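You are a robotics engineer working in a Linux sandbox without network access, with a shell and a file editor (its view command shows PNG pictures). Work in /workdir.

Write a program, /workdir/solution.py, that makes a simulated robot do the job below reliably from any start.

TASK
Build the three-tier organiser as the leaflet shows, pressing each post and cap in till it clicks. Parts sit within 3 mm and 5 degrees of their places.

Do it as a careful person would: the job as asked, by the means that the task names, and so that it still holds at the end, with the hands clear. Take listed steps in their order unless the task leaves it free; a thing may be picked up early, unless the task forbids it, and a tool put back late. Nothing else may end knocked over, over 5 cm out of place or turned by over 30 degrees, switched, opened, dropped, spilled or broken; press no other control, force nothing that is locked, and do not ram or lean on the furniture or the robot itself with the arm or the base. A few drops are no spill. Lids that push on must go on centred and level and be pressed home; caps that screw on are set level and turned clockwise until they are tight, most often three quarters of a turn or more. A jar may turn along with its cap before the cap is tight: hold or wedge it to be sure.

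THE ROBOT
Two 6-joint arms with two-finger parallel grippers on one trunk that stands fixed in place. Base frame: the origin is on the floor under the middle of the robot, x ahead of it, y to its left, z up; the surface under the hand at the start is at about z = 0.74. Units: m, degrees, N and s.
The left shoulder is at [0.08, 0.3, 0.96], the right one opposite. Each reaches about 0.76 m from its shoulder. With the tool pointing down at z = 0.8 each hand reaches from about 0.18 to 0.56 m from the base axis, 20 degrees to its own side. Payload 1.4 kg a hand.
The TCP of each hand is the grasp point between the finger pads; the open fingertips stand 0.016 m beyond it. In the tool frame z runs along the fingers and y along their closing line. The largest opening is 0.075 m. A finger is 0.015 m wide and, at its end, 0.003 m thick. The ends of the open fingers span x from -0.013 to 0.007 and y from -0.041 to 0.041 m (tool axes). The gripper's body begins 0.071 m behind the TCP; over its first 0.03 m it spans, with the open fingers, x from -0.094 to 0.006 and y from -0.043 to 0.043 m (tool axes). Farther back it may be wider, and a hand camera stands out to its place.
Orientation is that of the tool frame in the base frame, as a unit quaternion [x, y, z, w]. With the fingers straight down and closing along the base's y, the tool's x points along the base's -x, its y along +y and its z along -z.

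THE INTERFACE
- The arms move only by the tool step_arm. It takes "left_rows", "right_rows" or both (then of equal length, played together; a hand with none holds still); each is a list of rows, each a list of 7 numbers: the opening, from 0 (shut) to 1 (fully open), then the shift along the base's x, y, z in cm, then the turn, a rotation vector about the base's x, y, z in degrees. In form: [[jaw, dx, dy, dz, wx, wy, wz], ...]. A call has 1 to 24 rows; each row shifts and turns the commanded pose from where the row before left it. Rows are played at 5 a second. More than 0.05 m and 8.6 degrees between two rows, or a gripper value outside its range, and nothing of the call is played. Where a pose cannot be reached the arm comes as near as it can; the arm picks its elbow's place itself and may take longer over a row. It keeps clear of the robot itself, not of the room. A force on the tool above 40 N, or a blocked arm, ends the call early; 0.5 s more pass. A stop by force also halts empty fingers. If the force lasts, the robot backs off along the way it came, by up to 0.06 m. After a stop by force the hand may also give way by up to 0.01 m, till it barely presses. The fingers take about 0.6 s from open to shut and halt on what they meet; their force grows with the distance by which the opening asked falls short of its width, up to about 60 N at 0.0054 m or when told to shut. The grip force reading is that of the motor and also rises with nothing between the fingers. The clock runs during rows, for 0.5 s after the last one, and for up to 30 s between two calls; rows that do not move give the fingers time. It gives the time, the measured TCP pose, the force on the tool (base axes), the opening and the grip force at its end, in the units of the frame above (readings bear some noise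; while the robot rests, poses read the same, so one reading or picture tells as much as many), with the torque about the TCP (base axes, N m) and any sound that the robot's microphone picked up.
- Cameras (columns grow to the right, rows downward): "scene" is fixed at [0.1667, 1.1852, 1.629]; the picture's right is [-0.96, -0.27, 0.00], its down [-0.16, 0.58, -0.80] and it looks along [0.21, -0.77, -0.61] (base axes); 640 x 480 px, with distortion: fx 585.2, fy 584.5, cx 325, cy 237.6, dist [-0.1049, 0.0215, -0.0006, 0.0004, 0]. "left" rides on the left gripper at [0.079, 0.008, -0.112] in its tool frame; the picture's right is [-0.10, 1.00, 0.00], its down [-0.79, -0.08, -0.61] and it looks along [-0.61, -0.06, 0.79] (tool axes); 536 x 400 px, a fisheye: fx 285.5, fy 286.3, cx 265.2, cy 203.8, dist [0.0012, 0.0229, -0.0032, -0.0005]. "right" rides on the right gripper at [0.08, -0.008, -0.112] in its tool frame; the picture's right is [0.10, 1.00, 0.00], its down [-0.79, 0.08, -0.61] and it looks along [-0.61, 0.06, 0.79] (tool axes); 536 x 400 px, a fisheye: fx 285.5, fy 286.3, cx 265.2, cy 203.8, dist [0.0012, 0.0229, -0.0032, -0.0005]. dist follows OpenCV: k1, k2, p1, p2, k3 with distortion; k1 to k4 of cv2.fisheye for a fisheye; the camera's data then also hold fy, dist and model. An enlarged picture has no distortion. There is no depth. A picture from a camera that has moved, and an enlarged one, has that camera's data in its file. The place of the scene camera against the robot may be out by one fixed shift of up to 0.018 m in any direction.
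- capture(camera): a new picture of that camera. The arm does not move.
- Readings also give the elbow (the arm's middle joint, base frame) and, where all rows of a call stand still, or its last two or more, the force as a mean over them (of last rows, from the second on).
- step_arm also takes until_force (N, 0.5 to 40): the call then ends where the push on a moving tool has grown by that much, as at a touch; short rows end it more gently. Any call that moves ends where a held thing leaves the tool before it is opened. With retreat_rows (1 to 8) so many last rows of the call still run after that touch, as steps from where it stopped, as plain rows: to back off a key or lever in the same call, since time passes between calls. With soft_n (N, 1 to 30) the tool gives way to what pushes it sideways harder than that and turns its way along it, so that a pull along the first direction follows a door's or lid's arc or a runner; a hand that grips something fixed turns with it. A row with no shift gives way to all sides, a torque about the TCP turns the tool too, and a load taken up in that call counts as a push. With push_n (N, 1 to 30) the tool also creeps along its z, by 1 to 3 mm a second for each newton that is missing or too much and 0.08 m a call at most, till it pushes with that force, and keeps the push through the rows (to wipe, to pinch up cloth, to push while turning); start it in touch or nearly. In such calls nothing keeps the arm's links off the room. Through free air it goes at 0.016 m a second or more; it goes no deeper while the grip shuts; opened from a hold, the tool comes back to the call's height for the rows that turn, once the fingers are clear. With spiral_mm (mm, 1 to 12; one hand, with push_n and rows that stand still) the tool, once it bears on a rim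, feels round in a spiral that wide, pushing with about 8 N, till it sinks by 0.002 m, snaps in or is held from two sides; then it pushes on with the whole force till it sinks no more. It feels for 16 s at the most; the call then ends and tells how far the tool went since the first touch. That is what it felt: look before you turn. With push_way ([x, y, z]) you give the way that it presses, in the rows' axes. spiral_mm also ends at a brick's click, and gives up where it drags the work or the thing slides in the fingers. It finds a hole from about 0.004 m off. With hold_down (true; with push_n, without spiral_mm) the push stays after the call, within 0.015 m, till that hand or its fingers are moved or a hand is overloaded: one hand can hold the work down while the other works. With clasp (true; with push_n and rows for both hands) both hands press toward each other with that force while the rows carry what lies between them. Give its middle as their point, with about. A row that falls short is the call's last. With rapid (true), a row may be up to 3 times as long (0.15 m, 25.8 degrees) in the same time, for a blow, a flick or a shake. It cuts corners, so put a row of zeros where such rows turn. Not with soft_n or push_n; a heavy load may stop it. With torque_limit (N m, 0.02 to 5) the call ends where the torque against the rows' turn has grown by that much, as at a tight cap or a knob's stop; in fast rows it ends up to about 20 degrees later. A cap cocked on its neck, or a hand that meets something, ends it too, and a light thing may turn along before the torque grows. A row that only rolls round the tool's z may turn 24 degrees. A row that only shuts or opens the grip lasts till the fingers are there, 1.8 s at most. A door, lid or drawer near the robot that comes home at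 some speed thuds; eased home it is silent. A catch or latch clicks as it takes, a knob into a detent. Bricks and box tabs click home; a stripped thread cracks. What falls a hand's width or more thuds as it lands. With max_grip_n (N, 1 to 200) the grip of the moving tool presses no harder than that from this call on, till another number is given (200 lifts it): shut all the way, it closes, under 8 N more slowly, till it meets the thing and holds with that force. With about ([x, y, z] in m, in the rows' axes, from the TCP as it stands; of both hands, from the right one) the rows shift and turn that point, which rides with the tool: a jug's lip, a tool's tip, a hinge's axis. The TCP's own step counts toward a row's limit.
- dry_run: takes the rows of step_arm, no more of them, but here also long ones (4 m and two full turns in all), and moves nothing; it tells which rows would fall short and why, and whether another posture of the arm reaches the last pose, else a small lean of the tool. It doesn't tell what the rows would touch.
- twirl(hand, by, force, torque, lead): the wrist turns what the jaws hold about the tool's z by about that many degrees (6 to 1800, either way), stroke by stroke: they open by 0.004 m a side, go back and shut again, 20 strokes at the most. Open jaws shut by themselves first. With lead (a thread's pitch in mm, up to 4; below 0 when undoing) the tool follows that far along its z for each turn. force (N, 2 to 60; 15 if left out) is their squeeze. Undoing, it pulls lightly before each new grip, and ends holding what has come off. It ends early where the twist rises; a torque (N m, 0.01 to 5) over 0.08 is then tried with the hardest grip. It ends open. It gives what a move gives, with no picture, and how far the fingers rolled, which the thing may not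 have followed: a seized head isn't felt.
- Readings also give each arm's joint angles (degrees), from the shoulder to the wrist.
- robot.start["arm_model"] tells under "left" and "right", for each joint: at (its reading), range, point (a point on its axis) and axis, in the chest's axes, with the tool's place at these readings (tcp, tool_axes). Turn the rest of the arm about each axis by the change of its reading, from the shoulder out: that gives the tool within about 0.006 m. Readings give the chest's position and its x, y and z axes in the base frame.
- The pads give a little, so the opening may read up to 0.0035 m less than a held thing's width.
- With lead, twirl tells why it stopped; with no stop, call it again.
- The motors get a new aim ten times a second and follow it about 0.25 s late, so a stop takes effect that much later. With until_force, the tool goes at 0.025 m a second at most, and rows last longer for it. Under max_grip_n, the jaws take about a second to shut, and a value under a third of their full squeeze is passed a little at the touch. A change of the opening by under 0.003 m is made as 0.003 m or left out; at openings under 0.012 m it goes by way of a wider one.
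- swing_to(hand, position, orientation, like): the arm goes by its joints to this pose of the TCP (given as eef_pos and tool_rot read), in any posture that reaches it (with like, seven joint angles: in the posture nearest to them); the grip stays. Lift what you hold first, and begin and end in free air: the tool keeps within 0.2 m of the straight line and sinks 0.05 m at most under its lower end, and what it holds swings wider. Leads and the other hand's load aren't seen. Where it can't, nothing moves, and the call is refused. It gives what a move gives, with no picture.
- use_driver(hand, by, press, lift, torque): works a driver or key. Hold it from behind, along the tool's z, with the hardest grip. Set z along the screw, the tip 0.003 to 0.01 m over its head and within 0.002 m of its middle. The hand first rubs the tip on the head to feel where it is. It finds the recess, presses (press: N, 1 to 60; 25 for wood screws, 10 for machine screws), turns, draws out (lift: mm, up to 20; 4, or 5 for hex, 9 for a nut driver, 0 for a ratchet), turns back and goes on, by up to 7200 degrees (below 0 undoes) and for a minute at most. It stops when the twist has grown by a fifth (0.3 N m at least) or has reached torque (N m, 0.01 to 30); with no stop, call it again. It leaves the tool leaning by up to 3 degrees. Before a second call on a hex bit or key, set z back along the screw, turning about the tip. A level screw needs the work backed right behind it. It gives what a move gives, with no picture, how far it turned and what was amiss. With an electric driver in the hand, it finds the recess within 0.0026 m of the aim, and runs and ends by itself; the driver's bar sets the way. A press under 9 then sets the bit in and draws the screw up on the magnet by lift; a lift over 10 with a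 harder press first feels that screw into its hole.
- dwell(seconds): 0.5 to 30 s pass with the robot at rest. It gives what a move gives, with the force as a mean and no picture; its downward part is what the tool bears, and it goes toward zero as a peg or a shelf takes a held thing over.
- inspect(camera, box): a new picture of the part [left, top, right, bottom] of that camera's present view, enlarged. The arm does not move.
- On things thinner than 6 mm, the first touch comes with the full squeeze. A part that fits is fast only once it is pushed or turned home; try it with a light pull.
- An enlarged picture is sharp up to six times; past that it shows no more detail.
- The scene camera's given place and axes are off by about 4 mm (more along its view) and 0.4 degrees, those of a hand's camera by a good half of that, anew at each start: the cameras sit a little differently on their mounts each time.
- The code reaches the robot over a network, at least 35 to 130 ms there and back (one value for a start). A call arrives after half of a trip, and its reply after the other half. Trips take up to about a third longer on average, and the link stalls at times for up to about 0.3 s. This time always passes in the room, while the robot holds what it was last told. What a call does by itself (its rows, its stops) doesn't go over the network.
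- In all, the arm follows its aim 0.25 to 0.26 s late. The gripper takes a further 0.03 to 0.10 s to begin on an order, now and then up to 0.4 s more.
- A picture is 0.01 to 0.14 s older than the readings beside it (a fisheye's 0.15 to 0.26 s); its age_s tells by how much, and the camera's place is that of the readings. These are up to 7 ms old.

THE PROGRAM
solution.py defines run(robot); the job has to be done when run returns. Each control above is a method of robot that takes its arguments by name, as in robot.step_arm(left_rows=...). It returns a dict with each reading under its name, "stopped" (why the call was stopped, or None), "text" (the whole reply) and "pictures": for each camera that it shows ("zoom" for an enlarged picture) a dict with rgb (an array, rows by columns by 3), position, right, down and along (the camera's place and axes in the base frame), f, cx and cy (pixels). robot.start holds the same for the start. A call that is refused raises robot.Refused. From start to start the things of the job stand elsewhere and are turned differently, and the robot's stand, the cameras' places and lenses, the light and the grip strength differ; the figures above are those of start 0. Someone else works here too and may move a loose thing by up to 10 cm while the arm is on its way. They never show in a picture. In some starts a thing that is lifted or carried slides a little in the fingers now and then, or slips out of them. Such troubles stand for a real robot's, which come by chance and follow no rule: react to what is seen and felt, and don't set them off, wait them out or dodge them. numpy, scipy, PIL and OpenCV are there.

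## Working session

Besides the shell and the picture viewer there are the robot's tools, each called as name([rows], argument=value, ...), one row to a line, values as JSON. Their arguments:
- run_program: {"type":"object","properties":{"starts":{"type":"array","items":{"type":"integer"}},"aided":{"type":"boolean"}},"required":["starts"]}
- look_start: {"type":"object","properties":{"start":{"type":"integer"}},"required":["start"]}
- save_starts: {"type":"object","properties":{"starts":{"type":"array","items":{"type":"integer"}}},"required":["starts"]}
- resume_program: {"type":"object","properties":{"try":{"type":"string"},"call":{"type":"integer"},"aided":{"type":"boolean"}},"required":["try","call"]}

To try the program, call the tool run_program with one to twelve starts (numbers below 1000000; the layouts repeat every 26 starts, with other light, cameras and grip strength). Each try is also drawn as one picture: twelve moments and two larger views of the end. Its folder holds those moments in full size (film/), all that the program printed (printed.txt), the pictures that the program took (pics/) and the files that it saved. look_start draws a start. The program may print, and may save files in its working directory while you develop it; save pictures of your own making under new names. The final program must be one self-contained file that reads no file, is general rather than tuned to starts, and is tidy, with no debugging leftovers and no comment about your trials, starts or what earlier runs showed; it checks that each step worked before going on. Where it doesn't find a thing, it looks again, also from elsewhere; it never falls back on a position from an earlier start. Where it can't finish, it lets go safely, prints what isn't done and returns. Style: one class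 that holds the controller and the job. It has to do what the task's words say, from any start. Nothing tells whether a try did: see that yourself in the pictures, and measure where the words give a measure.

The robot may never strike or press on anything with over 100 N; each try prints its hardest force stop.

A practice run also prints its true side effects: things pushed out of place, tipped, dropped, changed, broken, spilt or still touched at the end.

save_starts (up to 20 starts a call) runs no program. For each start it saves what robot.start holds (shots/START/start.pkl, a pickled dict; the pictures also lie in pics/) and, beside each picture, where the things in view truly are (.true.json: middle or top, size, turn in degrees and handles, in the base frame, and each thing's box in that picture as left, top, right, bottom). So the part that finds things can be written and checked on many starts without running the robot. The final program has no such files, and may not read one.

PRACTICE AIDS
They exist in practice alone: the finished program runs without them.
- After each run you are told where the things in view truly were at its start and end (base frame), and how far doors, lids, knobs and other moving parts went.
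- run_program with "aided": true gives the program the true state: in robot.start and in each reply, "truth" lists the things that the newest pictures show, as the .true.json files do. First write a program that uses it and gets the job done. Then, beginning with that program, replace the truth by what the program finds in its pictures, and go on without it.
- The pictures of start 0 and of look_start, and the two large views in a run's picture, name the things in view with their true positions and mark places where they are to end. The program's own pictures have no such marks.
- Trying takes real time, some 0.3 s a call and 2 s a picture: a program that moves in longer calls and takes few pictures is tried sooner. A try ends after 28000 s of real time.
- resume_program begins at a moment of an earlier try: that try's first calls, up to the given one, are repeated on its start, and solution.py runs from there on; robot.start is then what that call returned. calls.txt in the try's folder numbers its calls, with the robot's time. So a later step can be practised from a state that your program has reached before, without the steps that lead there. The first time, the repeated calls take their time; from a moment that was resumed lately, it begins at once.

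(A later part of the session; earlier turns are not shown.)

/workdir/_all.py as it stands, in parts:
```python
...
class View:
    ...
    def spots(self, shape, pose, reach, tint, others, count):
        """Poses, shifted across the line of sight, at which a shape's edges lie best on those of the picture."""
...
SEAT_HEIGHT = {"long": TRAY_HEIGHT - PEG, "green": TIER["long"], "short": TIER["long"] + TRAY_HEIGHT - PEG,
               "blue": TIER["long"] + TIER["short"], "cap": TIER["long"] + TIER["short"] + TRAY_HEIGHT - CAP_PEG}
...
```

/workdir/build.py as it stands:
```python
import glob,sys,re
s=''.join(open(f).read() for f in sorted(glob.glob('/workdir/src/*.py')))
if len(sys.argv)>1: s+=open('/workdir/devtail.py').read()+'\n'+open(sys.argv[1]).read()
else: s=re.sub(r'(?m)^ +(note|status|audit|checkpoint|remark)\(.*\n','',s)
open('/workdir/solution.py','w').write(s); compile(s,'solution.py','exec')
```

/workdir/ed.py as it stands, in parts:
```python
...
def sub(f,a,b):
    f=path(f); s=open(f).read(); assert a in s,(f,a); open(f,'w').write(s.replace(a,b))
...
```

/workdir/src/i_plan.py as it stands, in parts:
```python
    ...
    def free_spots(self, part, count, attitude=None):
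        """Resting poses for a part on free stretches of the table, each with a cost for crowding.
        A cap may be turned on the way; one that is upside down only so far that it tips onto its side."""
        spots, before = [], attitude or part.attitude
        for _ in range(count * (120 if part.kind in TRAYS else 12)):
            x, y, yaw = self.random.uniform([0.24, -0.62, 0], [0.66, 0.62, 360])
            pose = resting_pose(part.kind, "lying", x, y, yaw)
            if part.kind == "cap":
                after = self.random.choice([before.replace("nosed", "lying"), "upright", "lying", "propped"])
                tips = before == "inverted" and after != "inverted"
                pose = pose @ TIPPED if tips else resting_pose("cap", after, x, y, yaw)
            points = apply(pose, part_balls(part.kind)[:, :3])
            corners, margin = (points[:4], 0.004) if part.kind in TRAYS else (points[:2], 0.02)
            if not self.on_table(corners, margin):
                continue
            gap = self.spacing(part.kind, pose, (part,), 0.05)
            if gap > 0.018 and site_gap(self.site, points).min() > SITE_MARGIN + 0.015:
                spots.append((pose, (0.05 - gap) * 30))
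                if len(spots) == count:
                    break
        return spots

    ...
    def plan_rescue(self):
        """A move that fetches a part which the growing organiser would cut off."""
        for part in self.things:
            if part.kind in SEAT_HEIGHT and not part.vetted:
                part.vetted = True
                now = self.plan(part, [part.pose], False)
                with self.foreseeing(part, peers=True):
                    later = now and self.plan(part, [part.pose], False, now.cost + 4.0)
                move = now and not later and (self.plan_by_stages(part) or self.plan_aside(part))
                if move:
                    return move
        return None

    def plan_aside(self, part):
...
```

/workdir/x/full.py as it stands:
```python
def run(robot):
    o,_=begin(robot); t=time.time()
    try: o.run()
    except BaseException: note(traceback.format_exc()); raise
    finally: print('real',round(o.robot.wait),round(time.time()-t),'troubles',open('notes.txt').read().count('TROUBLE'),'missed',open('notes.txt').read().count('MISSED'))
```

```bash
cd /workdir && cat src/j_handle.py && cat t62.py && cat top.py && cat src/e_world.py
```

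```text
    # ------------------------------------------------------------ taking and setting down

    def close_look(self, hand, shape, pose, margin):
        low, high = shape.bounds()
        return self.zoom(hand, apply(pose, np.stack(np.meshgrid(*zip(low, high)), -1).reshape(-1, 3)), margin)

    def relocate(self, hand, part, reach):
        """Measures a loose part anew from where the hand is, and tries whether it rests in another way."""
        if part.kind in TRAYS:
            return self.sight_tray(hand, self.capture(hand), part, reach)
        view, camera = self.close_look(hand, part.shape, part.pose, reach + 0.004), self.camera(hand)
        if view is None:
            return False
        guesses = [part.pose] + (part.other_poses() if reach > 0.007 and not self.in_holder(part) else [])
        height = np.interp(np.linalg.norm((part.middle - arm_base(hand))[:2]), [0.5, 0.7], [0.0015, 0.004])
        fits = [fit_part(view, part.shape, inverse(camera) @ guess, resting_prior(guess, reach, 10, height, 1.5),
                         reach, self.in_the_way(hand, part)) for guess in guesses]
        fit = max(fits, key=lambda f: max(f.score + 0.08, 0.62) if f is fits[0] else f.score)
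        note("relocate", part.kind, part.attitude, round(fits[0].score, 2), fits.index(fit), round(fit.score, 2), round(fit.count), ((camera @ fit.pose) - part.pose)[:3, 3] * 1000)
        if fit.score < 0.48 or fit.count < 18:
            return False
        self.locate(hand, part, fit.pose)
        return True

    def confirm(self, hand, part, reach):
        """Makes sure that a loose part is where it is thought to be; if not, it has to be searched for."""
        if not self.relocate(hand, part, reach):
            if part is self.base:
                self.doubt_base()
            else:
                self.forget(part)
            raise Trouble(f"the {NAMES[part.kind]} is not where it was")

    def doubt_base(self):
        self.base.doubtful = True
        self.last_seen.append(self.base.middle)

    def holds(self, hand):
        return self.reading[hand + "_opening"] > 0.45 * self.grip[hand].width

    def inspect_load(self, hand, reach=0.006):
        """Measures how the held part sits in the fingers; tells whether it could be made out."""
        part, mount = self.held[hand], self.calibration.camera_in_tool(hand)
        if not self.holds(hand):
            raise Trouble(f"the {NAMES[part.kind]} has left the fingers")
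        view = self.close_look(hand, part.shape, self.tool(hand) @ part.pose, reach + 0.004)
        others, best, margin = self.in_the_way(hand, part), None, 0.03 if part.kind in TRAYS else 0.08
        for shift, degrees in SLIDES:
            guess = frame(spin(Y, degrees), shift) @ part.pose
            prior = held_prior(guess, [0.004, 0.001, 0.004], [1.5, 6.0, 1.5])
            fit = (fit_tray(view, part.kind, inverse(mount) @ guess, prior, reach, others) if part.kind in TRAYS
                   else fit_part(view, part.shape, inverse(mount) @ guess, prior, reach, others))
            best = fit if best is None or fit.score > best.score + margin else best
            if best.score > 0.55:
                break
        note("load", part.kind, round(best.score, 2), round(best.count), (mount @ best.pose @ inverse(part.pose))[:3, 3] * 1000, np.degrees(turn_of(mount @ best.pose @ inverse(part.pose))))
        if best.score > 0.4:
            part.pose = mount @ best.pose
        return best.score > 0.4

    def pick(self, move):
        hand, part, grasp = move.hand, move.part, move.grasp
        self.park(OTHER[hand])
        self.set_opening(hand, grasp.opening)
        relative = inverse(part.pose) @ move.pick
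        hover = max(HOVER, apply(part.pose, LENGTH.get(part.kind, 0.0) * Z)[2] - move.pick[2, 3] + 0.022)
        self.approach(hand, shifted(move.pick, hover * Z))
        for height, reach in ((hover - 0.012, 0.014), (0.024, 0.005)):
            self.confirm(hand, part, reach)
            goal = part.pose @ relative
            distance, angle = apart(goal, move.pick)
            if distance > 0.02 or angle > 12:
                raise Trouble(f"the {NAMES[part.kind]} has moved")
            self.settle(hand, shifted(goal, height * Z), across=0.0016, along=0.004)
        self.creep(hand, shifted(goal, 0.005 * Z), 0.012)
        for _ in range(3):
            self.nudge(hand, goal, np.zeros(3), touching=True)
            miss = (self.tool(hand) - goal)[:3, 3]
            if miss[2] < 0.0015:
                break
        note("settled", miss * 1000)
        if miss[2] > 0.006 or abs(miss @ goal[:3, 1]) > 0.006:
            raise Trouble(f"the fingers did not get round the {NAMES[part.kind]}")
        seat = inverse(self.tool(hand)) @ part.pose
        width = self.set_opening(hand, 0.0)
        note("width", width, self.reading[hand + "_gripper_force"])
        if not 0.45 * grasp.width < width < grasp.width + 0.003:
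            self.set_opening(hand, grasp.opening)
            raise Trouble(f"the fingers did not shut on the {NAMES[part.kind]}")
        self.things.remove(part)
        self.held[hand], self.grip[hand] = part, grasp
        slip = apply(seat, relative[:3, 3]) * [1, 0, 1]
        part.pose = shifted(inverse(grasp.pose), slip + grasp.draw * Y)
        self.lift(hand, HOVER)
        self.inspect_load(hand)

    def release(self, hand):
        part = self.held[hand]
        part.pose = self.tool(hand) @ part.pose
        self.held[hand] = None
        self.set_opening(hand, self.grip[hand].opening)
        return part

    def withdraw(self, hand):
        self.nudge(hand, shifted(self.tool(hand), 0.008 * Z), np.zeros(3), touching=True)
        self.lift(hand, HOVER - 0.008)
        self.relax(hand)

    def lay_down(self, move):
        hand, part, target = move.hand, move.part, move.place @ inverse(move.grasp.pose)
        self.approach(hand, shifted(target @ inverse(part.pose), 0.04 * Z))
        self.inspect_load(hand)
        goal = target @ inverse(part.pose)
        self.settle(hand, shifted(goal, 0.012 * Z), across=0.003, along=0.003)
        self.glide(hand, shifted(goal, -0.002 * Z), 0.004, touching=True)
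        for _ in range(2):
            if (self.tool(hand) - goal)[2, 3] > 0.001:
                self.nudge(hand, shifted(goal, -0.002 * Z), np.zeros(3), touching=True)
        self.ease(hand, np.zeros(3))
        self.release(hand)
        part.pose, part.sighting = target, None
        part.come_to_rest()
        self.things.append(part)
        if part.kind in TRAYS:
            self.calibration.place_tray(part.kind, target)
        self.withdraw(hand)
        self.confirm(hand, part, 0.01)
from sim import *
o=world(int(sys.argv[1]),0); ims=[]
def nt(*a):
    if a[0] in('move','TROUBLE'): print(*a)
dev.note=nt
class Stop(BaseException): pass
real=Sim.advance
def adv(self,kind):
    if len(self.moves) in(2,3): ims.append(topview(self,ret=True))
    if len(self.moves)==3: raise Stop
    real(self,kind)
Sim.advance=adv
try: o.build()
except Stop: pass
for p in o.all('short'): print(p.middle,round(p.heading),p.vetted)
mont(ims,'pics/a.png',2,(750,425))
from dev import *
def topview(o,path='pics/a.png',extra=(),ret=False,S=1000):
    W,H=int(1.5*S),int(0.85*S)
    def px(p): return (int(W/2-p[1]*S),int((0.95-p[0])*S))
    im=np.full((H,W,3),235,np.uint8)
    yy,xx=np.mgrid[:H,:W]; P=np.stack([0.95-yy/S,(W/2-xx)/S],-1)
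    c=o.clutter[Chart.cells(P)]; im[c<0]=(150,150,150)
    hull=cv2.convexHull(np.float32(o.ground))[:,0]; cv2.polylines(im,[np.array([px(p) for p in hull])],True,(200,170,120),1)
    col={'cream':(200,180,90),'green':(40,170,70),'blue':(50,110,220),'long':(160,60,20),'short':(220,60,160),'cap':(220,20,20),'holder':(180,130,40)}
    for t in list(o.things)+list(extra):
        if t.kind=='holder':
            h=HOLDER_SIZE/2; cv2.polylines(im,[np.array([px(apply(t.pose,h*[i,j,0])) for i,j in((1,1),(1,-1),(-1,-1),(-1,1))])],True,col[t.kind],2); continue
        b=part_balls(t.kind)
        for p,r in zip(apply(t.pose,b[:,:3]),b[:,3]): cv2.circle(im,px(p),int(r*S),col[t.kind],-1 if t.attitude!='inverted' else 2)
        if t.kind in LENGTH and t.attitude=='lying': cv2.circle(im,px(apply(t.pose,LENGTH[t.kind]*Z)),3,(0,0,0),-1)
    for h in HANDS: cv2.circle(im,px(arm_base(h)+0.05*X),8,(0,0,0),-1)
    if ret: return im
    cv2.imwrite(path,im[:,:,::-1])
def ck(r,n=-1):
    o=Organiser.__new__(Organiser); f=sorted(glob.glob(rundir(r)+'/ck_*.pkl'))
    restore(o,f[n] if n<=0 else rundir(r)+f'/ck_{n:04d}.pkl'); o.robot=None; return o
if __name__=='__main__':
    ims=[topview(ck(r),ret=True) for r in sys.argv[1:]]
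    mont(ims,'pics/a.png',1 if len(ims)<3 else 2,(900,510))


# ---------------------------------------------------------------- things on the table

NAMES = {"cream": "cream tray", "green": "green tray", "blue": "blue tray", "long": "long post",
         "short": "short post", "cap": "cap"}
LENGTH = {"cap": CAP_LENGTH, **POST_LENGTH}
FOOTPRINT = {"holder": (0.28, 0.056), "cap": (0.023, 0.023), "long": (0.106, 0.019), "short": (0.081, 0.019),
             **{kind: (0.187, 0.12) for kind in TRAYS}}
ATTITUDES = ("inverted", "nosed", "lying", "propped", "upright")
CAP_RESTS = {"nosed": (-30.0, 0.0141), "lying": (0.0, KNOB_RADIUS), "propped": (28.4, 0.0107)}
POST_RESTS = {"short": (1.4, 0.0102), "long": (1.0, 0.0102)}


class Thing:
    """A rigid thing and its place in the base frame."""

    def __init__(self, kind, pose):
        self.kind, self.pose, self.shape = kind, pose, SHAPES[kind]
        self.sighting, self.doubtful, self.vetted = None, False, False

    @property
    def middle(self):
        return apply(self.pose, LENGTH.get(self.kind, TRAY_HEIGHT) / 2 * Z)

    @property
    def attitude(self):
        up = self.pose[2, 2]
        return ATTITUDES[np.searchsorted([-0.8, -0.25, 0.25, 0.8], up)]

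    @property
    def heading(self):
        return yaw_of(self.pose if self.attitude in ("upright", "inverted") else self.pose @ frame(spin(Y, -90)))

    def come_to_rest(self):
        """Takes the pose that the part falls into when it is let go over the table."""
        self.pose = resting_pose(self.kind, self.attitude, *self.middle[:2], self.heading)

    def other_poses(self):
        """Poses of a post or cap that could be mistaken for its present one."""
        if self.kind == "cap":
            return [cap.pose for cap in likenesses("cap", *self.middle[:2], self.heading)]
        return [self.pose @ frame(spin(Y, 180), LENGTH[self.kind] * Z)]


def resting_pose(kind, attitude, x, y, yaw, floor=TABLE):
    """A part at rest with its middle over (x, y). A lying one points its top towards yaw, and so does
    a cap that is propped on its peg or nosed over onto the chamfer of its knob."""
    if kind in TRAYS:
        return tray_on_table(kind, x, y, yaw)
    if kind == "holder" or attitude == "upright":
        return frame(spin(Z, yaw), (x, y, floor))
    if attitude == "inverted":
        return frame(spin(Z, yaw) @ spin(Y, 180), (x, y, floor + LENGTH[kind]))
    slope, height = CAP_RESTS[attitude] if kind == "cap" else POST_RESTS[kind]
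    rotation = spin(Z, yaw) @ spin(Y, 90 - slope)
    return frame(rotation, np.array([x, y, floor + height]) - rotation @ Z * LENGTH[kind] / 2)


def likenesses(kind, x, y, yaw):
    """The resting parts that a cap-like or post-like patch may turn out to be."""
    if kind == "cap":
        options = [("cap", "upright", 0), ("cap", "inverted", 0)]
        options += [("cap", attitude, yaw + heading) for attitude in CAP_RESTS for heading in range(0, 360, 45)]
    else:
        options = [(post, "lying", yaw + flip) for post in POST_LENGTH for flip in (0, 180)]
    return [Thing(name, resting_pose(name, attitude, x, y, heading)) for name, attitude, heading in options]


def site_gap(site, points):
    """How far points are, seen from above, from a tray at the building site."""
    local = np.abs(apply(inverse(site), points)[:, :2]) - SOCKETS[0, :2] - KNOB_RADIUS
    return np.linalg.norm(np.maximum(local, 0), axis=1)


def resting_prior(pose, shift, yaw, height=0.002, tilt=0.7):
    """Information about a resting thing's pose: freer across the table than up from it."""
    axes = np.kron(np.eye(2), pose[:3, :3])
    return axes.T @ spread([shift, shift, height], [tilt, tilt, yaw]) @ axes


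def held_prior(pose, shift, degrees):
    """Information about a held thing's pose, for standard deviations along and about the tool's axes."""
    rotation = pose[:3, :3]
    axes = np.block([[rotation, np.cross(np.eye(3), pose[:3, 3]) @ rotation], [np.zeros((3, 3)), rotation]])
    return axes.T @ spread(shift, degrees) @ axes


def silhouette(view, shape, pose, grow=0.0):
    """The pixels that a shape covers, for its pose in the camera's frame."""
    mask = np.zeros((view.height, view.width), np.uint8)
    angles = np.linspace(0, 2 * math.pi, 16, endpoint=False)
    ring = np.column_stack([np.cos(angles), np.sin(angles), 0 * angles])
    hulls = [np.vstack([[x, y, z0 - grow] + (r0 + grow) * ring, [x, y, z1 + grow] + (r1 + grow) * ring])
             for x, y, z0, r0, z1, r1 in shape.flanks]
    for box in shape.boxes:
        axes = [np.linspace(a - grow, b + grow, 2 + int((b - a) / 0.03)) for a, b in zip(box[:3], box[3:])]
        hulls.append(np.stack(np.meshgrid(*axes), -1).reshape(-1, 3))
    for hull in hulls:
        points = apply(pose, hull)
        points = points[points[:, 2] > 0.01]
        if len(points) > 2:
            pixels = np.clip(view.project(points), -3000, 3000)
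            cv2.fillConvexPoly(mask, cv2.convexHull(np.round(pixels * 8).astype(np.int32)), 1, shift=3)
    return mask > 0


def colour_maps(view, table):
    """How much each pixel looks like each kind of thing (0 to 1), judged against the table's pixels."""
    tone = cv2.GaussianBlur(np.log(view.rgb + 8.0), (0, 0), 0.8)
    tone -= np.median(tone[table], axis=0)
    green, blue, light = tone[..., 1] - tone[..., 0], tone[..., 2] - tone[..., 1], tone[..., 1]

    def ramp(value, low, high):
        return np.clip((value - low) / (high - low), 0, 1)

    pale = ramp(green, 0.34, 0.26) * ramp(light, -0.4, -0.2)
    maps = {"green": ramp(green, 0.22, 0.36) * ramp(blue, 0.2, 0.1),
            "blue": ramp(green, 0.22, 0.36) * ramp(blue, 0.18, 0.3),
            "holder": ramp(blue, -0.04, -0.12) * ramp(green, 0.09, 0.05) * ramp(light, -0.2, 0.1),
            "white": ramp(blue, 0.1, 0.16) * ramp(green, 0.04, 0.09) * pale,
            "cream": ramp(green / 0.1 + light / 0.45, 0.7, 1.4) * ramp(blue, -0.17, -0.1) * pale}
    maps["bare"] = ramp(np.abs(green), 0.07, 0.04) * ramp(np.abs(blue), 0.1, 0.06) * (1 - maps["cream"])
    return maps


class Chart:
    """A map of the table seen from above; rows run along x."""

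    CELL = 0.003
    CORNER = np.array([0.12, -0.84])
    SIZE = (290, 540)

    @classmethod
    def points(cls, height):
        x, y = np.meshgrid(*(c + cls.CELL * np.arange(n) for c, n in zip(cls.CORNER, cls.SIZE)), indexing="ij")
        return np.stack([x, y, np.full(cls.SIZE, height)], -1)

    @classmethod
    def cells(cls, points):
        index = np.round((points[..., :2] - cls.CORNER) / cls.CELL).astype(int)
        return np.clip(index[..., 0], 0, cls.SIZE[0] - 1), np.clip(index[..., 1], 0, cls.SIZE[1] - 1)

    def __init__(self, view, camera, height):
        points = apply(inverse(camera), self.points(height).reshape(-1, 3))
        pixels = view.project(points)
        steep = np.linalg.norm(points, axis=1) < 2.6 * (camera[2, 3] - height)
        self.seen = (view.shows(pixels, 4) & (points[:, 2] > 0.02) & steep).reshape(self.SIZE)
        self.pixels = pixels.reshape(*self.SIZE, 2).astype(np.float32)

    def draw(self, image):
        return cv2.remap(np.float32(image), self.pixels, None, cv2.INTER_LINEAR) * self.seen

    def matches(self, layer, kind, least, most, spacing):
        """Places (score, x, y, yaw) where the layer holds a patch of the thing's footprint and little around it."""
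        length, width = FOOTPRINT[kind]
        rim = 0.009 if kind in LENGTH else 0.021
        half = int((math.hypot(length, width) / 2 + rim) / self.CELL) + 2
        x, y = np.mgrid[-half:half + 1, -half:half + 1] * self.CELL
        signed = np.float32(2 * layer - self.seen)
        best, heading = np.full(self.SIZE, -1.0, np.float32), np.zeros(self.SIZE)
        for yaw in (0,) if kind == "cap" else range(0, 180, 10 if kind in TRAYS else 6):
            c, s = math.cos(math.radians(yaw)), math.sin(math.radians(yaw))
            out = (np.hypot(x, y) - width / 2 if kind == "cap" else
                   np.maximum(np.abs(c * x + s * y) - length / 2, np.abs(c * y - s * x) - width / 2))
            inside, around = out < 0, (out > 0.005) & (out < 0.005 + rim)
            score = cv2.filter2D(signed, -1, np.float32(inside / inside.sum() - around / around.sum()) / 2,
                                 borderType=cv2.BORDER_CONSTANT)
            heading[score > best] = yaw
            best = np.maximum(best, score)
        found = []
        while len(found) < most and best.max() > least:
            i, j = np.unravel_index(best.argmax(), self.SIZE)
            found.append((float(best[i, j]), *(self.CORNER + self.CELL * np.array([i, j])), heading[i, j]))
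            cv2.circle(best, (int(j), int(i)), int(spacing / self.CELL), -1.0, -1)
        return found


TRAY_CHANGES = np.stack(np.meshgrid(*[np.linspace(-0.016, 0.016, 21)] * 2, np.linspace(-0.004, 0.004, 5), 0, 0,
                                    np.radians(np.linspace(-3, 3, 9))), -1).reshape(-1, 6)


def fit_tray(view, kind, start, prior, reach, others=(), shape=None):
    """Fits a tray. Its parallel edges and rows of holes can trap a fit, so other beginnings are tried too."""
    tint = None if shape else TINTS[kind]
    shape = shape or SHAPES[kind]

    def refitted(best, poses, reach):
        fits = [Fit(view, shape, pose, prior, reach, tint, others, start) for pose in poses]
        return max([best] + fits, key=lambda fit: fit.score + 0.02 * (fit is best))

    best = Fit(view, shape, start, prior, reach, tint, others)
    for _ in range(2 if reach > 0.005 else 0):
        if best.score < 0.6:
            best = refitted(best, [best.pose @ frame(None, (i * GRID, j * GRID, 0))
                                   for i in (-1, 0, 1) for j in (-1, 0, 1) if i or j], 0.005)
    if best.score < 0.7:
        best = refitted(best, view.placings(shape, start, TRAY_CHANGES, others, 4), 0.003)
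    return best
```

View /workdir/pics/a.png

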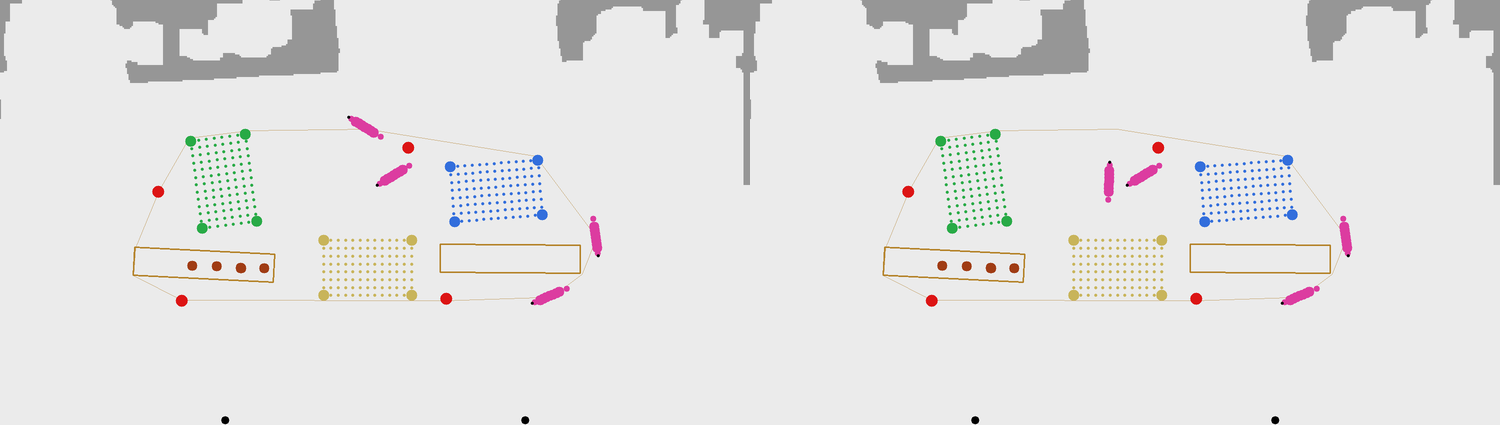

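```bash
cd /workdir && cat ed.py && grep -n "vetted" src/*.py *.py | grep -v "^solution" && python3 - <<'E'
from ed import *
sub('src/i_plan.py','''        """Resting poses for a part on free stretches of the table, each with a cost for crowding.
        A cap may be turned on the way; one that is upside down only so far that it tips onto its side."""''',
'''        """Resting poses for a part on free stretches of the table, each with a cost for crowding and for lying
        behind the site. A cap may be turned on the way; one that is upside down only so far that it tips over."""''')
sub('src/i_plan.py','''                spots.append((pose, (0.05 - gap) * 30))
''','''                behind = x > self.site[0, 3] and abs(y - self.site[1, 3]) < 0.15
                spots.append((pose, (0.05 - gap) * 30 + 3.0 * behind))
''')
sub('src/i_plan.py','''            if part.kind in SEAT_HEIGHT and not part.vetted:
                part.vetted = True
''','''            if part.kind in SEAT_HEIGHT and part.rescues_left:
''')
sub('src/i_plan.py','''                if move:
                    return move
        return None
''','''                part.rescues_left = part.rescues_left - 1 if move else 0
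                if move:
                    return move
        return None
''')
sub('src/e_world.py','self.sighting, self.doubtful, self.vetted = None, False, False','self.sighting, self.doubtful, self.rescues_left = None, False, 3')
E
sed -i 's/p.vetted/p.rescues_left/' t62.py
timeout 570 python3 sim.py 102 103
```

```text
import os
def path(f): return f if os.path.exists(f) else f'/workdir/src/{f}.py'
def sub(f,a,b):
    f=path(f); s=open(f).read(); assert a in s,(f,a); open(f,'w').write(s.replace(a,b))
def between(f,a,b,new):
    f=path(f); s=open(f).read(); i=s.index(a); j=s.index(b,i) if b else len(s); open(f,'w').write(s[:i]+new+s[j:])
src/e_world.py:20:        self.sighting, self.doubtful, self.vetted = None, False, False
src/i_plan.py:150:            if part.kind in SEAT_HEIGHT and not part.vetted:
src/i_plan.py:151:                part.vetted = True
_all.py:812:        self.sighting, self.doubtful, self.vetted = None, False, False
_all.py:1923:            if part.kind in SEAT_HEIGHT and not part.vetted:
_all.py:1924:                part.vetted = True
_allsrc_028.py:783:        self.setbacks, self.sighting, self.doubtful, self.vetted = [], None, False, False
_allsrc_028.py:1870:            if part.kind in SEAT_HEIGHT and not part.vetted:
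_allsrc_028.py:1871:                part.vetted = True
_allsrc_029.py:811:        self.sighting, self.doubtful, self.vetted = None, False, False
_allsrc_029.py:1908:            if part.kind in SEAT_HEIGHT and not part.vetted:
_allsrc_029.py:1909:                part.vetted = True
t62.py:15:for p in o.all('short'): print(p.middle,round(p.heading),p.vetted)
102/0 ok 65s n=19 sh6 cr0 sh7 sh10 LO1 LO1 LO1 LO1 GR1 SH1 SH1 SH1 sh6 SH2 BL1 CA1 CA1 CA1 CA2 
103/0 ok 65s n=19 sh7 cr0 sh7 sh10 LO1 LO1 LO1 LO1 GR1 SH1 SH1 SH1 sh6 SH2 BL1 CA1 CA1 CA1 CA2 
```

```bash
cd /workdir && (timeout 1500 python3 sim.py all > x/sim_all.txt 2>&1; timeout 1500 python3 sim.py all/3 > x/sim_all3.txt 2>&1) ; cat x/sim_all.txt x/sim_all3.txt
```

```text
Still running in the background as job /tmp/bash_jobs.1000/342151a612f1 (pid 13226).
```

```bash
cd /workdir && cat src/ee_grasps.py src/h_move.py
```

```text
# ---------------------------------------------------------------- ways to take a part

class Grasp:
    """A pose of the tool in a part's frame; only a firm grasp is good enough to build with.
    The tool may stand off to one side, so that the closing fingers draw the part that far towards it."""

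    def __init__(self, pose, width, opening, cost, firm=True, draw=0.0):
        self.pose, self.draw = pose @ frame(None, draw * Y), draw
        self.width, self.opening, self.cost, self.firm = width, opening, cost, firm


class Move:
    """One hand takes a part by a grasp and sets it down; pick and place are the tool's poses."""

    def __init__(self, hand, part, grasp, pick, place, cost, building=False):
        self.hand, self.part, self.grasp, self.pick, self.place = hand, part, grasp, pick, place
        self.cost, self.building = cost, building


def leaning(lean, point, way, bite):
    """The tool over a point, leaning in the x-z plane, with its fingertips that far past the point along a way."""
    rotation = spin(Y, 180 + lean)
    tips = np.array([[0.007, 0, FINGERTIP], [-0.005, 0, FINGERTIP]]) @ rotation.T
    depth = ((tips @ way).max() - bite) / (rotation[:, 2] @ way)
    return frame(rotation, np.asarray(point) - depth * rotation[:, 2])


FIRM_PRESS = 27.0
POST_BITES = ((0.011, 0.034, 0.0), (0.007, 0.034, 0.3), (0.007, 0.027, 0.8), (0.005, 0.027, 1.5),
              (0.003, 0.027, 3.0), (0.004, 0.023, 4.0))


def post_grasps(kind):
    """With a positive lean the post's top points to the camera's side, where its collar is clear of the fingers.
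    Further grasps take a post askew by its end, to fetch it from the edge of the arm's reach, or by a peg,
    to draw it away from something that it lies against."""
    below_collar = POST_LENGTH[kind] - TOP_PEG - COLLAR
    grasps = []
    for lean in (35, 42, 48, 54, 60, 68, 78, 90, 105, 120, 130, -52, -60, -68, -78, -90, -105, -120, -128):
        across = -np.sign(lean) * X
        heights = [below_collar - 0.016 if 0 < lean < 80 else PEG + 0.022]
        heights += [PEG + 0.009, below_collar - 0.009] if abs(lean) in (90, 68, 105) else []
        for height, (bite, opening, extra) in itertools.product(heights, POST_BITES):
            cost = extra + min(((abs(lean) - 52) / 15) ** 2, 1.3) + (lean < 0) + 0.5 * (height != heights[0])
            grasps.append(Grasp(leaning(lean, height * Z, across, bite), 2 * BODY_RADIUS, opening, cost,
                                bite > 0.006 and abs(lean) < 70 and height == heights[0]))
    for lean, swing in itertools.product((38, 45, -135, -142), (0, -14, 14, -28, 28)):
        end = frame(spin(X, swing), (below_collar - 0.006 if lean > 0 else PEG + 0.007) * Z)
        grasps.append(Grasp(end @ leaning(lean, 0 * Z, -np.sign(lean) * X, 0.006), 0.022 + abs(swing) / 4000, 0.038,
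                            3.0 + abs(swing) / 7, False))
    for lean, draw in itertools.product((90, 105, 120, -60, -75, -90), (-0.004, 0.004)):
        peg = (0.005 if lean > 0 else POST_LENGTH[kind] - 0.004) * Z
        grasps.append(Grasp(leaning(lean, peg, -np.sign(lean) * X, 0.004), 2 * PEG_RADIUS, 0.021, 4.0, False, draw))
    return grasps


def cap_grasps():
    grasps = []
    middle = (CAP_PEG + 0.006) * Z
    for lean in (0, 12, 24, 34, 42, 50, 58, 90, 132, 137, 150, 180, -12, -24, -34, -44, -54, -90, -145, -150):
        steep = abs(abs(lean) - 90) > 42
        way = -Z * np.sign(90 - abs(lean)) if steep else -np.sign(lean) * X
        pose = leaning(lean, middle, way, 0.005 if abs(lean) < 48 else 0.007)
        grasps += [Grasp(pose, 2 * KNOB_RADIUS, opening, (lean / 40) ** 2 / 2 + extra, abs(lean) < 60)
                   for opening, extra in ((0.038, 0.0), (0.029, 1.5))]
    return grasps


def tray_grasps():
    """Grasps of a wall, one finger inside the tray; and of a socket from outside, to fetch a tray from afar."""
    grasps = []
    for yaw, wall, spots in ((0, WALLS[1] * Y, (0, 0.02, 0.04, 0.058)), (90, WALLS[0] * X, (0, 0.012, 0.025))):
        for spot in {*spots, *(-s for s in spots)}:
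            for flip in (0, 180):
                for lean in (0, 12, 24, 34, 42, 50, -12, -24):
                    floor = FLOOR + (0.006 if abs(lean) < 30 else 0.009)
                    pose = leaning(lean, [spot, 0, WALL_HEIGHT - 0.006], -Z, WALL_HEIGHT - 0.006 - floor)
                    cost = (lean / 35) ** 2 + abs(spot) * 15 + (0.4 if yaw else 0.0)
                    grasps.append(Grasp(frame(spin(Z, yaw + flip), wall) @ pose, WALL, 0.022, cost))
    for socket, inward in zip(SOCKETS[:2], (-135, -45)):
        for swing, lean in itertools.product((0, -12, 12), (-41, -46, -51)):
            pose = frame(spin(Z, inward + swing), socket) @ leaning(lean, 0.017 * Z, X, 0.005 if swing else 0.0065)
            grasps.append(Grasp(pose, 2 * KNOB_RADIUS, 0.036, 2.5 + abs(swing) / 15, False))
    return grasps


GRASPS = {"cap": cap_grasps(), **{kind: post_grasps(kind) for kind in POST_LENGTH},
          **dict.fromkeys(TRAYS, tray_grasps())}


def symmetries(kind):
    """The turns about its axis that leave a part as it was."""
    angles = np.radians([0, 180] if kind in TRAYS else np.arange(0, 360, 9))
    return frames(spins(Z, angles), np.zeros(3))


def outlooks(kind, tools, middle):
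    """For tool poses that hold a part on its seat, those from which the camera sees the seat past the part."""
    closing = tools[:, :3, 1]
    inward = unit(((middle - tools[:, :3, 3]) * closing).sum(1)[:, None] * closing * [1, 1, 0])
    return frames(tools[:, :3, :3], tools[:, :3, 3] + 0.039 * Z + (0.07 * inward if kind in TRAYS else 0.0))


def strain(q):
    """How awkward postures are; those at the joints' limits are ruled out."""
    room = joint_room(q)
    cost = (np.maximum(12 - room, 0) / 8) ** 2 + ((q[:, 4] - 90) / 70) ** 2 + (q[:, 5] / 200) ** 2
    return np.where(room > 1, cost + (np.maximum(60 - q[:, 2], 0) / 35) ** 2, np.inf)


def pressing_cost(hand, q):
    """How far the commands that press a part home from some postures would lead out of the arm's range,
    and how much of the push would fall on the softest joint of the wrist."""
    pressed = q + wind_up(hand, q, -FIRM_PRESS * Z)
    poses = arm_chain(hand, pressed)[0]
    gaps = [CHEST.gap(poses[:, :3, :3] @ ball[:3] + poses[:, :3, 3]) - ball[3] for ball in BULGES]
    lean = (180 - q[:, 1:4].sum(1)) / 60
    return np.maximum(-joint_room(pressed), 0) + (np.minimum(np.min(gaps, 0), 0) / 0.008) ** 2 + lean ** 4

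    # ------------------------------------------------------------ keeping clear

    def arm_balls(self, hand, path, opening, load=None):
        """Centres (n, m, 3) and radii of balls that fill the forearm, the gripper and its load."""
        balls = gripper_balls(hand, round(opening, 3)).copy()
        balls[:, 3] += 0.035 * np.linalg.norm(balls[:, :3] - FINGERTIP * Z, axis=1)
        if load:
            part = part_balls(load.kind)
            balls = np.vstack([balls, np.column_stack([apply(load.pose, part[:, :3]), part[:, 3]])])
        tools = self.calibration.tools(hand, path)
        centres = balls[:, :3] @ tools[:, :3, :3].transpose(0, 2, 1) + tools[:, None, :3, 3]
        elbow, wrist, hub, outward = self.calibration.links(hand, path)
        arm = [(elbow + share * (wrist - elbow), 0.05) for share in (0.4, 0.6, 0.8, 1.0)]
        arm += [(hub + 0.052 * outward, 0.042), (hub + 0.075 * outward, 0.042),
                ((hub + wrist) / 2 + 0.04 * outward, 0.045)]
        return (np.concatenate([centres, np.stack([centre for centre, _ in arm], 1)], 1),
                np.r_[balls[:, 3], [radius for _, radius in arm]])

    def room(self, centres, radii, apart_from=(), horizon=0.04):
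        """How far each ball is from the nearest thing on the table, up to a horizon."""
        gaps = np.where(centres[:, 2] < TABLE + 0.3, self.clutter[Chart.cells(centres)], 1.0) - radii
        for thing in self.things:
            if thing not in apart_from:
                local = apply(inverse(thing.pose), centres)
                low, high = thing.shape.bounds()
                near = np.maximum(low - local, local - high).max(1) < radii + horizon
                gaps[near] = np.minimum(gaps[near], thing.shape.gap(local[near]) - radii[near])
        return np.minimum(gaps, horizon)

    def clearance(self, hand, path, opening, load=None, apart_from=(), other_arm=False):
        """The least distance between the arm and the room for each joint vector."""
        centres, radii = self.arm_balls(hand, np.reshape(path, (-1, 6)), opening, load)
        count, radii = len(centres), np.tile(radii, len(centres))
        centres = centres.reshape(-1, 3)
        gaps = np.minimum(self.room(centres, radii, apart_from), centres[:, 2] - radii - TABLE)
        near = centres[:, 0] < 0.28
        gaps[near] = np.minimum(gaps[near], CHEST.gap(centres[near]) - radii[near])
        if other_arm:
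            other = OTHER[hand]
            theirs, sizes = self.arm_balls(other, self.joints(other)[None], self.opening[other], self.held[other])
            gaps = np.minimum(gaps, cKDTree(theirs[0]).query(centres, distance_upper_bound=0.2)[0] - radii - 0.055)
        return gaps.reshape(count, -1).min(1)

    def rise(self, hand, q, height):
        """Joint vectors that lift the tool straight up from a posture, as far as the arm can."""
        tool = self.calibration.tools(hand, q[None])[0]
        path = self.calibration.solve(hand, np.array([shifted(tool, i * height / 5 * Z) for i in range(1, 6)]))
        return np.vstack([q, path[np.cumprod(joint_room(path) > min(joint_room(q), 0) - 2) * height > 0]])

    def lift(self, hand, height):
        self.follow(hand, self.rise(hand, self.joints(hand), height), rest=1)

    def route(self, hand, goal):
        """Joint vectors from where the arm is to a goal, arching over what is in the way."""
        start = self.joints(hand)
        ends = self.clearance(hand, [start, goal], self.opening[hand], self.held[hand], other_arm=True)
        ways = [(height, np.array([0, -back, fold, 0, 0, 0])) for height in (0.0, 0.04, 0.08) for back, fold in ARCHES]
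        ways += zip(self.random.uniform(0, 0.1, 60),
                    self.random.normal([0, -15, 0, 0, 0, 0], [18, 12, 14, 18, 18, 10], (60, 6)))
        limits = np.min([LOW, start, goal], 0), np.max([HIGH, start, goal], 0)
        best, best_spare = None, -1.0
        for height, detour in ways:
            up, down = (self.rise(hand, q, height * (gap < 0.035)) for q, gap in zip((start, goal), ends))
            share = 0.5 - 0.5 * np.cos(np.linspace(0, math.pi, 120))[:, None]
            arch = up[-1] + share * (down[-1] - up[-1]) + np.sin(math.pi * share) ** 0.7 * detour
            path = np.clip(np.vstack([up, arch, down[::-1]]), *limits)
            way = np.r_[0, np.cumsum(np.abs(np.diff(path, axis=0)) @ JOINT_LEVERS)]
            marks = np.linspace(0, way[-1], int(way[-1] / 0.02) + 3)
            path = np.column_stack([np.interp(marks, way, column) for column in path.T])
            growth = 0.1 * np.maximum(marks - height, 0)
            need = np.minimum(0.025, np.minimum(ends[0] + growth, ends[1] + growth[::-1]) - 0.003)
            gaps = self.clearance(hand, path, self.opening[hand], self.held[hand], other_arm=True)
            spare = np.where(gaps > np.minimum(need, 0.008), gaps - need, -1.0).min()
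            if spare > best_spare:
                keep = (np.arange(len(path)) % (2 if self.held[hand] else 3) == 1) | (gaps < 0.025)
                keep[0], keep[-2:] = False, True
                best, best_spare = path[keep], spare
            if spare >= 0:
                break
        if best is None:
            raise Trouble(f"the {hand} arm has no free way")
        return best

    def travel(self, hand, goal):
        if np.abs(goal - self.joints(hand)).max() > 1.0:
            self.follow(hand, self.route(hand, goal), rest=1)

    def approach(self, hand, pose):
        goal = self.calibration.solve(hand, pose[None])[0]
        if joint_room(goal) < -6:
            raise Trouble(f"the {hand} arm cannot reach there")
        self.travel(hand, goal)

    def park(self, hand):
        self.travel(hand, PARKED)
```

```bash
cd /workdir && cat x/sim_all.txt x/sim_all3.txt
```

```text
0/0 ok 54s n=16 sh4 cr0 LO1 LO1 LO1 LO1 GR0 SH1 SH2 SH2 SH3 BL1 CA1 CA1 CA2 CA2 
1/0 ok 72s n=19 sh4 ca1 cr1 LO1 LO1 LO1 LO1 GR1 SH1 SH2 sh5 SH2 sh7 SH2 BL1 CA1 CA1 CA1 CA2 
2/0 ok 47s n=17 sh1 cr0 sh14 LO1 LO1 LO1 LO1 GR1 SH2 SH2 SH2 SH2 BL1 CA1 CA1 CA1 CA2 
3/0 ok 41s n=19 sh3 sh5 ca1 sh3 cr3 LO1 LO1 LO1 LO2 GR1 SH1 SH1 SH2 SH3 BL1 CA1 CA1 CA1 CA1 
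4/0 ok 41s n=16 cr0 LO1 LO1 LO1 LO1 GR1 SH2 SH3 SH3 sh7 SH2 BL1 CA1 CA1 CA1 CA2 
5/0 ok 73s n=19 sh3 ca1 cr0 LO1 LO1 LO1 LO1 GR0 SH1 SH3 SH4 SH4 bl5 BL1 CA1 CA1 CA1 ca10 CA3 
6/0 ok 51s n=19 sh6 ca1 sh3 sh3 cr5 LO1 LO1 LO1 LO1 GR1 SH1 SH1 SH1 SH5 BL1 CA1 CA1 CA1 CA4 
7/0 ok 31s n=16 sh4 cr0 LO1 LO1 LO1 LO1 GR1 SH1 SH2 SH2 SH3 BL1 CA1 CA1 CA1 CA2 
8/0 ok 54s n=17 sh2 sh3 cr0 LO1 LO1 LO1 LO1 GR1 SH1 SH1 SH2 SH5 BL1 CA1 CA1 CA1 CA1 
9/0 ok 41s n=18 sh3 cr1 LO1 LO1 LO1 LO1 GR1 SH1 SH2 SH2 sh6 SH2 bl4 BL1 CA1 CA1 CA1 CA1 
10/0 ok 252s n=20 ca1 sh6 sh3 cr1 LO1 LO1 LO1 LO1 GR0 SH1 SH2 SH2 forget forget sh10 SH2 bl3 BL1 CA1 CA1 CA1 CA1 ['there is no way to take a short post']
11/0 ok 54s n=19 sh5 sh4 sh4 cr0 LO1 LO1 LO1 LO1 GR1 SH1 SH1 SH1 sh7 SH2 BL0 CA1 CA1 CA1 CA1 
12/0 ok 68s n=18 sh3 ca1 cr2 LO1 LO1 LO1 LO1 GR1 SH1 SH4 SH5 sh7 SH2 BL1 CA1 CA1 CA1 CA1 
13/0 ok 25s n=16 sh2 cr0 LO1 LO1 LO1 LO1 GR1 SH1 SH2 SH2 SH2 BL1 CA1 CA1 CA1 CA2 
20/0 ok 55s n=18 cr2 LO1 LO1 LO1 LO2 GR1 SH2 SH4 sh8 SH2 sh9 SH2 bl4 BL1 CA1 CA1 CA1 CA1 
102/0 ok 63s n=19 sh6 cr0 sh7 sh10 LO1 LO1 LO1 LO1 GR1 SH1 SH1 SH1 sh6 SH2 BL1 CA1 CA1 CA1 CA2 
103/0 ok 63s n=19 sh7 cr0 sh7 sh10 LO1 LO1 LO1 LO1 GR1 SH1 SH1 SH1 sh6 SH2 BL1 CA1 CA1 CA1 CA2 
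0/3 ok 111s n=18 sh4 sh4 cr0 LO1 LO1 LO1 LO1 GR0 SH1 SH1 SH4 SH4 BL1 CA1 CA1 CA1 ca10 CA3 
1/3 ok 64s n=18 sh3 sh3 cr1 LO1 LO1 LO1 LO1 GR0 SH1 SH1 SH4 sh6 SH2 BL1 CA1 CA1 CA1 CA1 
2/3 ok 47s n=19 ca2 sh4 sh4 cr0 LO1 LO1 LO1 LO1 GR1 SH1 SH1 SH2 sh6 SH2 BL1 CA1 CA1 CA2 CA2 
3/3 ok 41s n=18 ca1 ca1 sh2 cr3 LO1 LO1 LO1 LO2 GR1 SH1 SH1 SH1 SH4 BL1 CA1 CA1 CA1 CA2 
4/3 ok 40s n=18 ca1 sh3 cr0 LO1 LO1 LO1 LO1 GR1 SH1 SH1 SH2 sh5 SH2 BL0 CA1 CA1 CA1 CA2 
5/3 ok 61s n=19 sh2 cr0 LO1 LO1 LO1 LO1 GR1 SH1 SH1 sh5 SH2 sh6 SH2 bl5 BL1 CA1 CA1 CA1 CA1 
6/3 ok 45s n=18 sh3 sh4 cr3 LO1 LO1 LO1 LO1 GR1 SH1 SH2 SH4 sh7 SH2 BL1 CA1 CA1 CA1 CA2 
7/3 ok 40s n=19 sh2 sh2 sh5 cr0 LO1 LO1 LO1 LO1 GR1 SH1 SH1 SH1 sh6 SH2 BL1 CA1 CA1 CA1 CA2 
8/3 ok 64s n=17 sh4 cr0 LO1 LO1 LO1 LO1 GR0 SH1 SH1 SH4 sh6 SH2 BL1 CA1 CA1 CA1 CA2 
9/3 ok 57s n=19 ca1 sh3 sh3 cr0 LO1 LO1 LO1 LO1 GR1 SH1 SH1 SH3 SH3 bl4 BL1 CA1 CA1 CA1 CA1 
10/3 ok 43s n=17 sh2 cr1 LO1 LO1 LO1 LO1 GR1 SH1 SH1 SH1 SH2 bl3 BL1 CA1 CA1 CA2 CA3 
11/3 ok 101s n=22 ca1 ca7 sh3 sh7 sh5 sh9 cr0 LO1 LO1 LO1 LO1 GR1 SH1 SH2 SH3 SH3 BL0 CA1 CA1 CA1 ca11 CA3 
12/3 ok 64s n=19 sh2 sh2 ca1 cr2 LO1 LO1 LO1 LO1 GR0 SH1 SH1 SH3 sh6 SH2 BL1 CA1 CA1 CA1 CA2 
13/3 ok 52s n=17 sh4 sh3 cr0 LO1 LO1 LO1 LO1 GR1 SH1 SH1 SH1 SH5 BL0 CA1 CA1 CA1 CA2 
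20/3 ok 64s n=20 ca7 sh2 cr2 LO1 LO1 LO1 LO2 GR1 SH1 SH1 SH1 sh6 SH3 bl5 BL2 CA1 CA1 CA1 ca14 CA4 
102/3 ok 74s n=19 sh3 cr0 LO1 LO1 LO1 LO1 GR1 SH1 SH2 sh6 SH2 sh7 SH3 BL1 CA1 CA1 CA1 ca12 CA3 
103/3 ok 54s n=18 sh4 cr0 LO1 LO1 LO1 LO1 GR1 SH1 SH3 sh5 SH2 sh8 SH2 BL1 CA1 CA1 CA1 CA2 
```

```bash
cd /workdir && cp -r src old/src_034 && python3 build.py x/full.py && python3 -c "import ast;ast.parse(open('solution.py').read())" && cat resume.txt
```

```text
cat: resume.txt: No such file or directory
```

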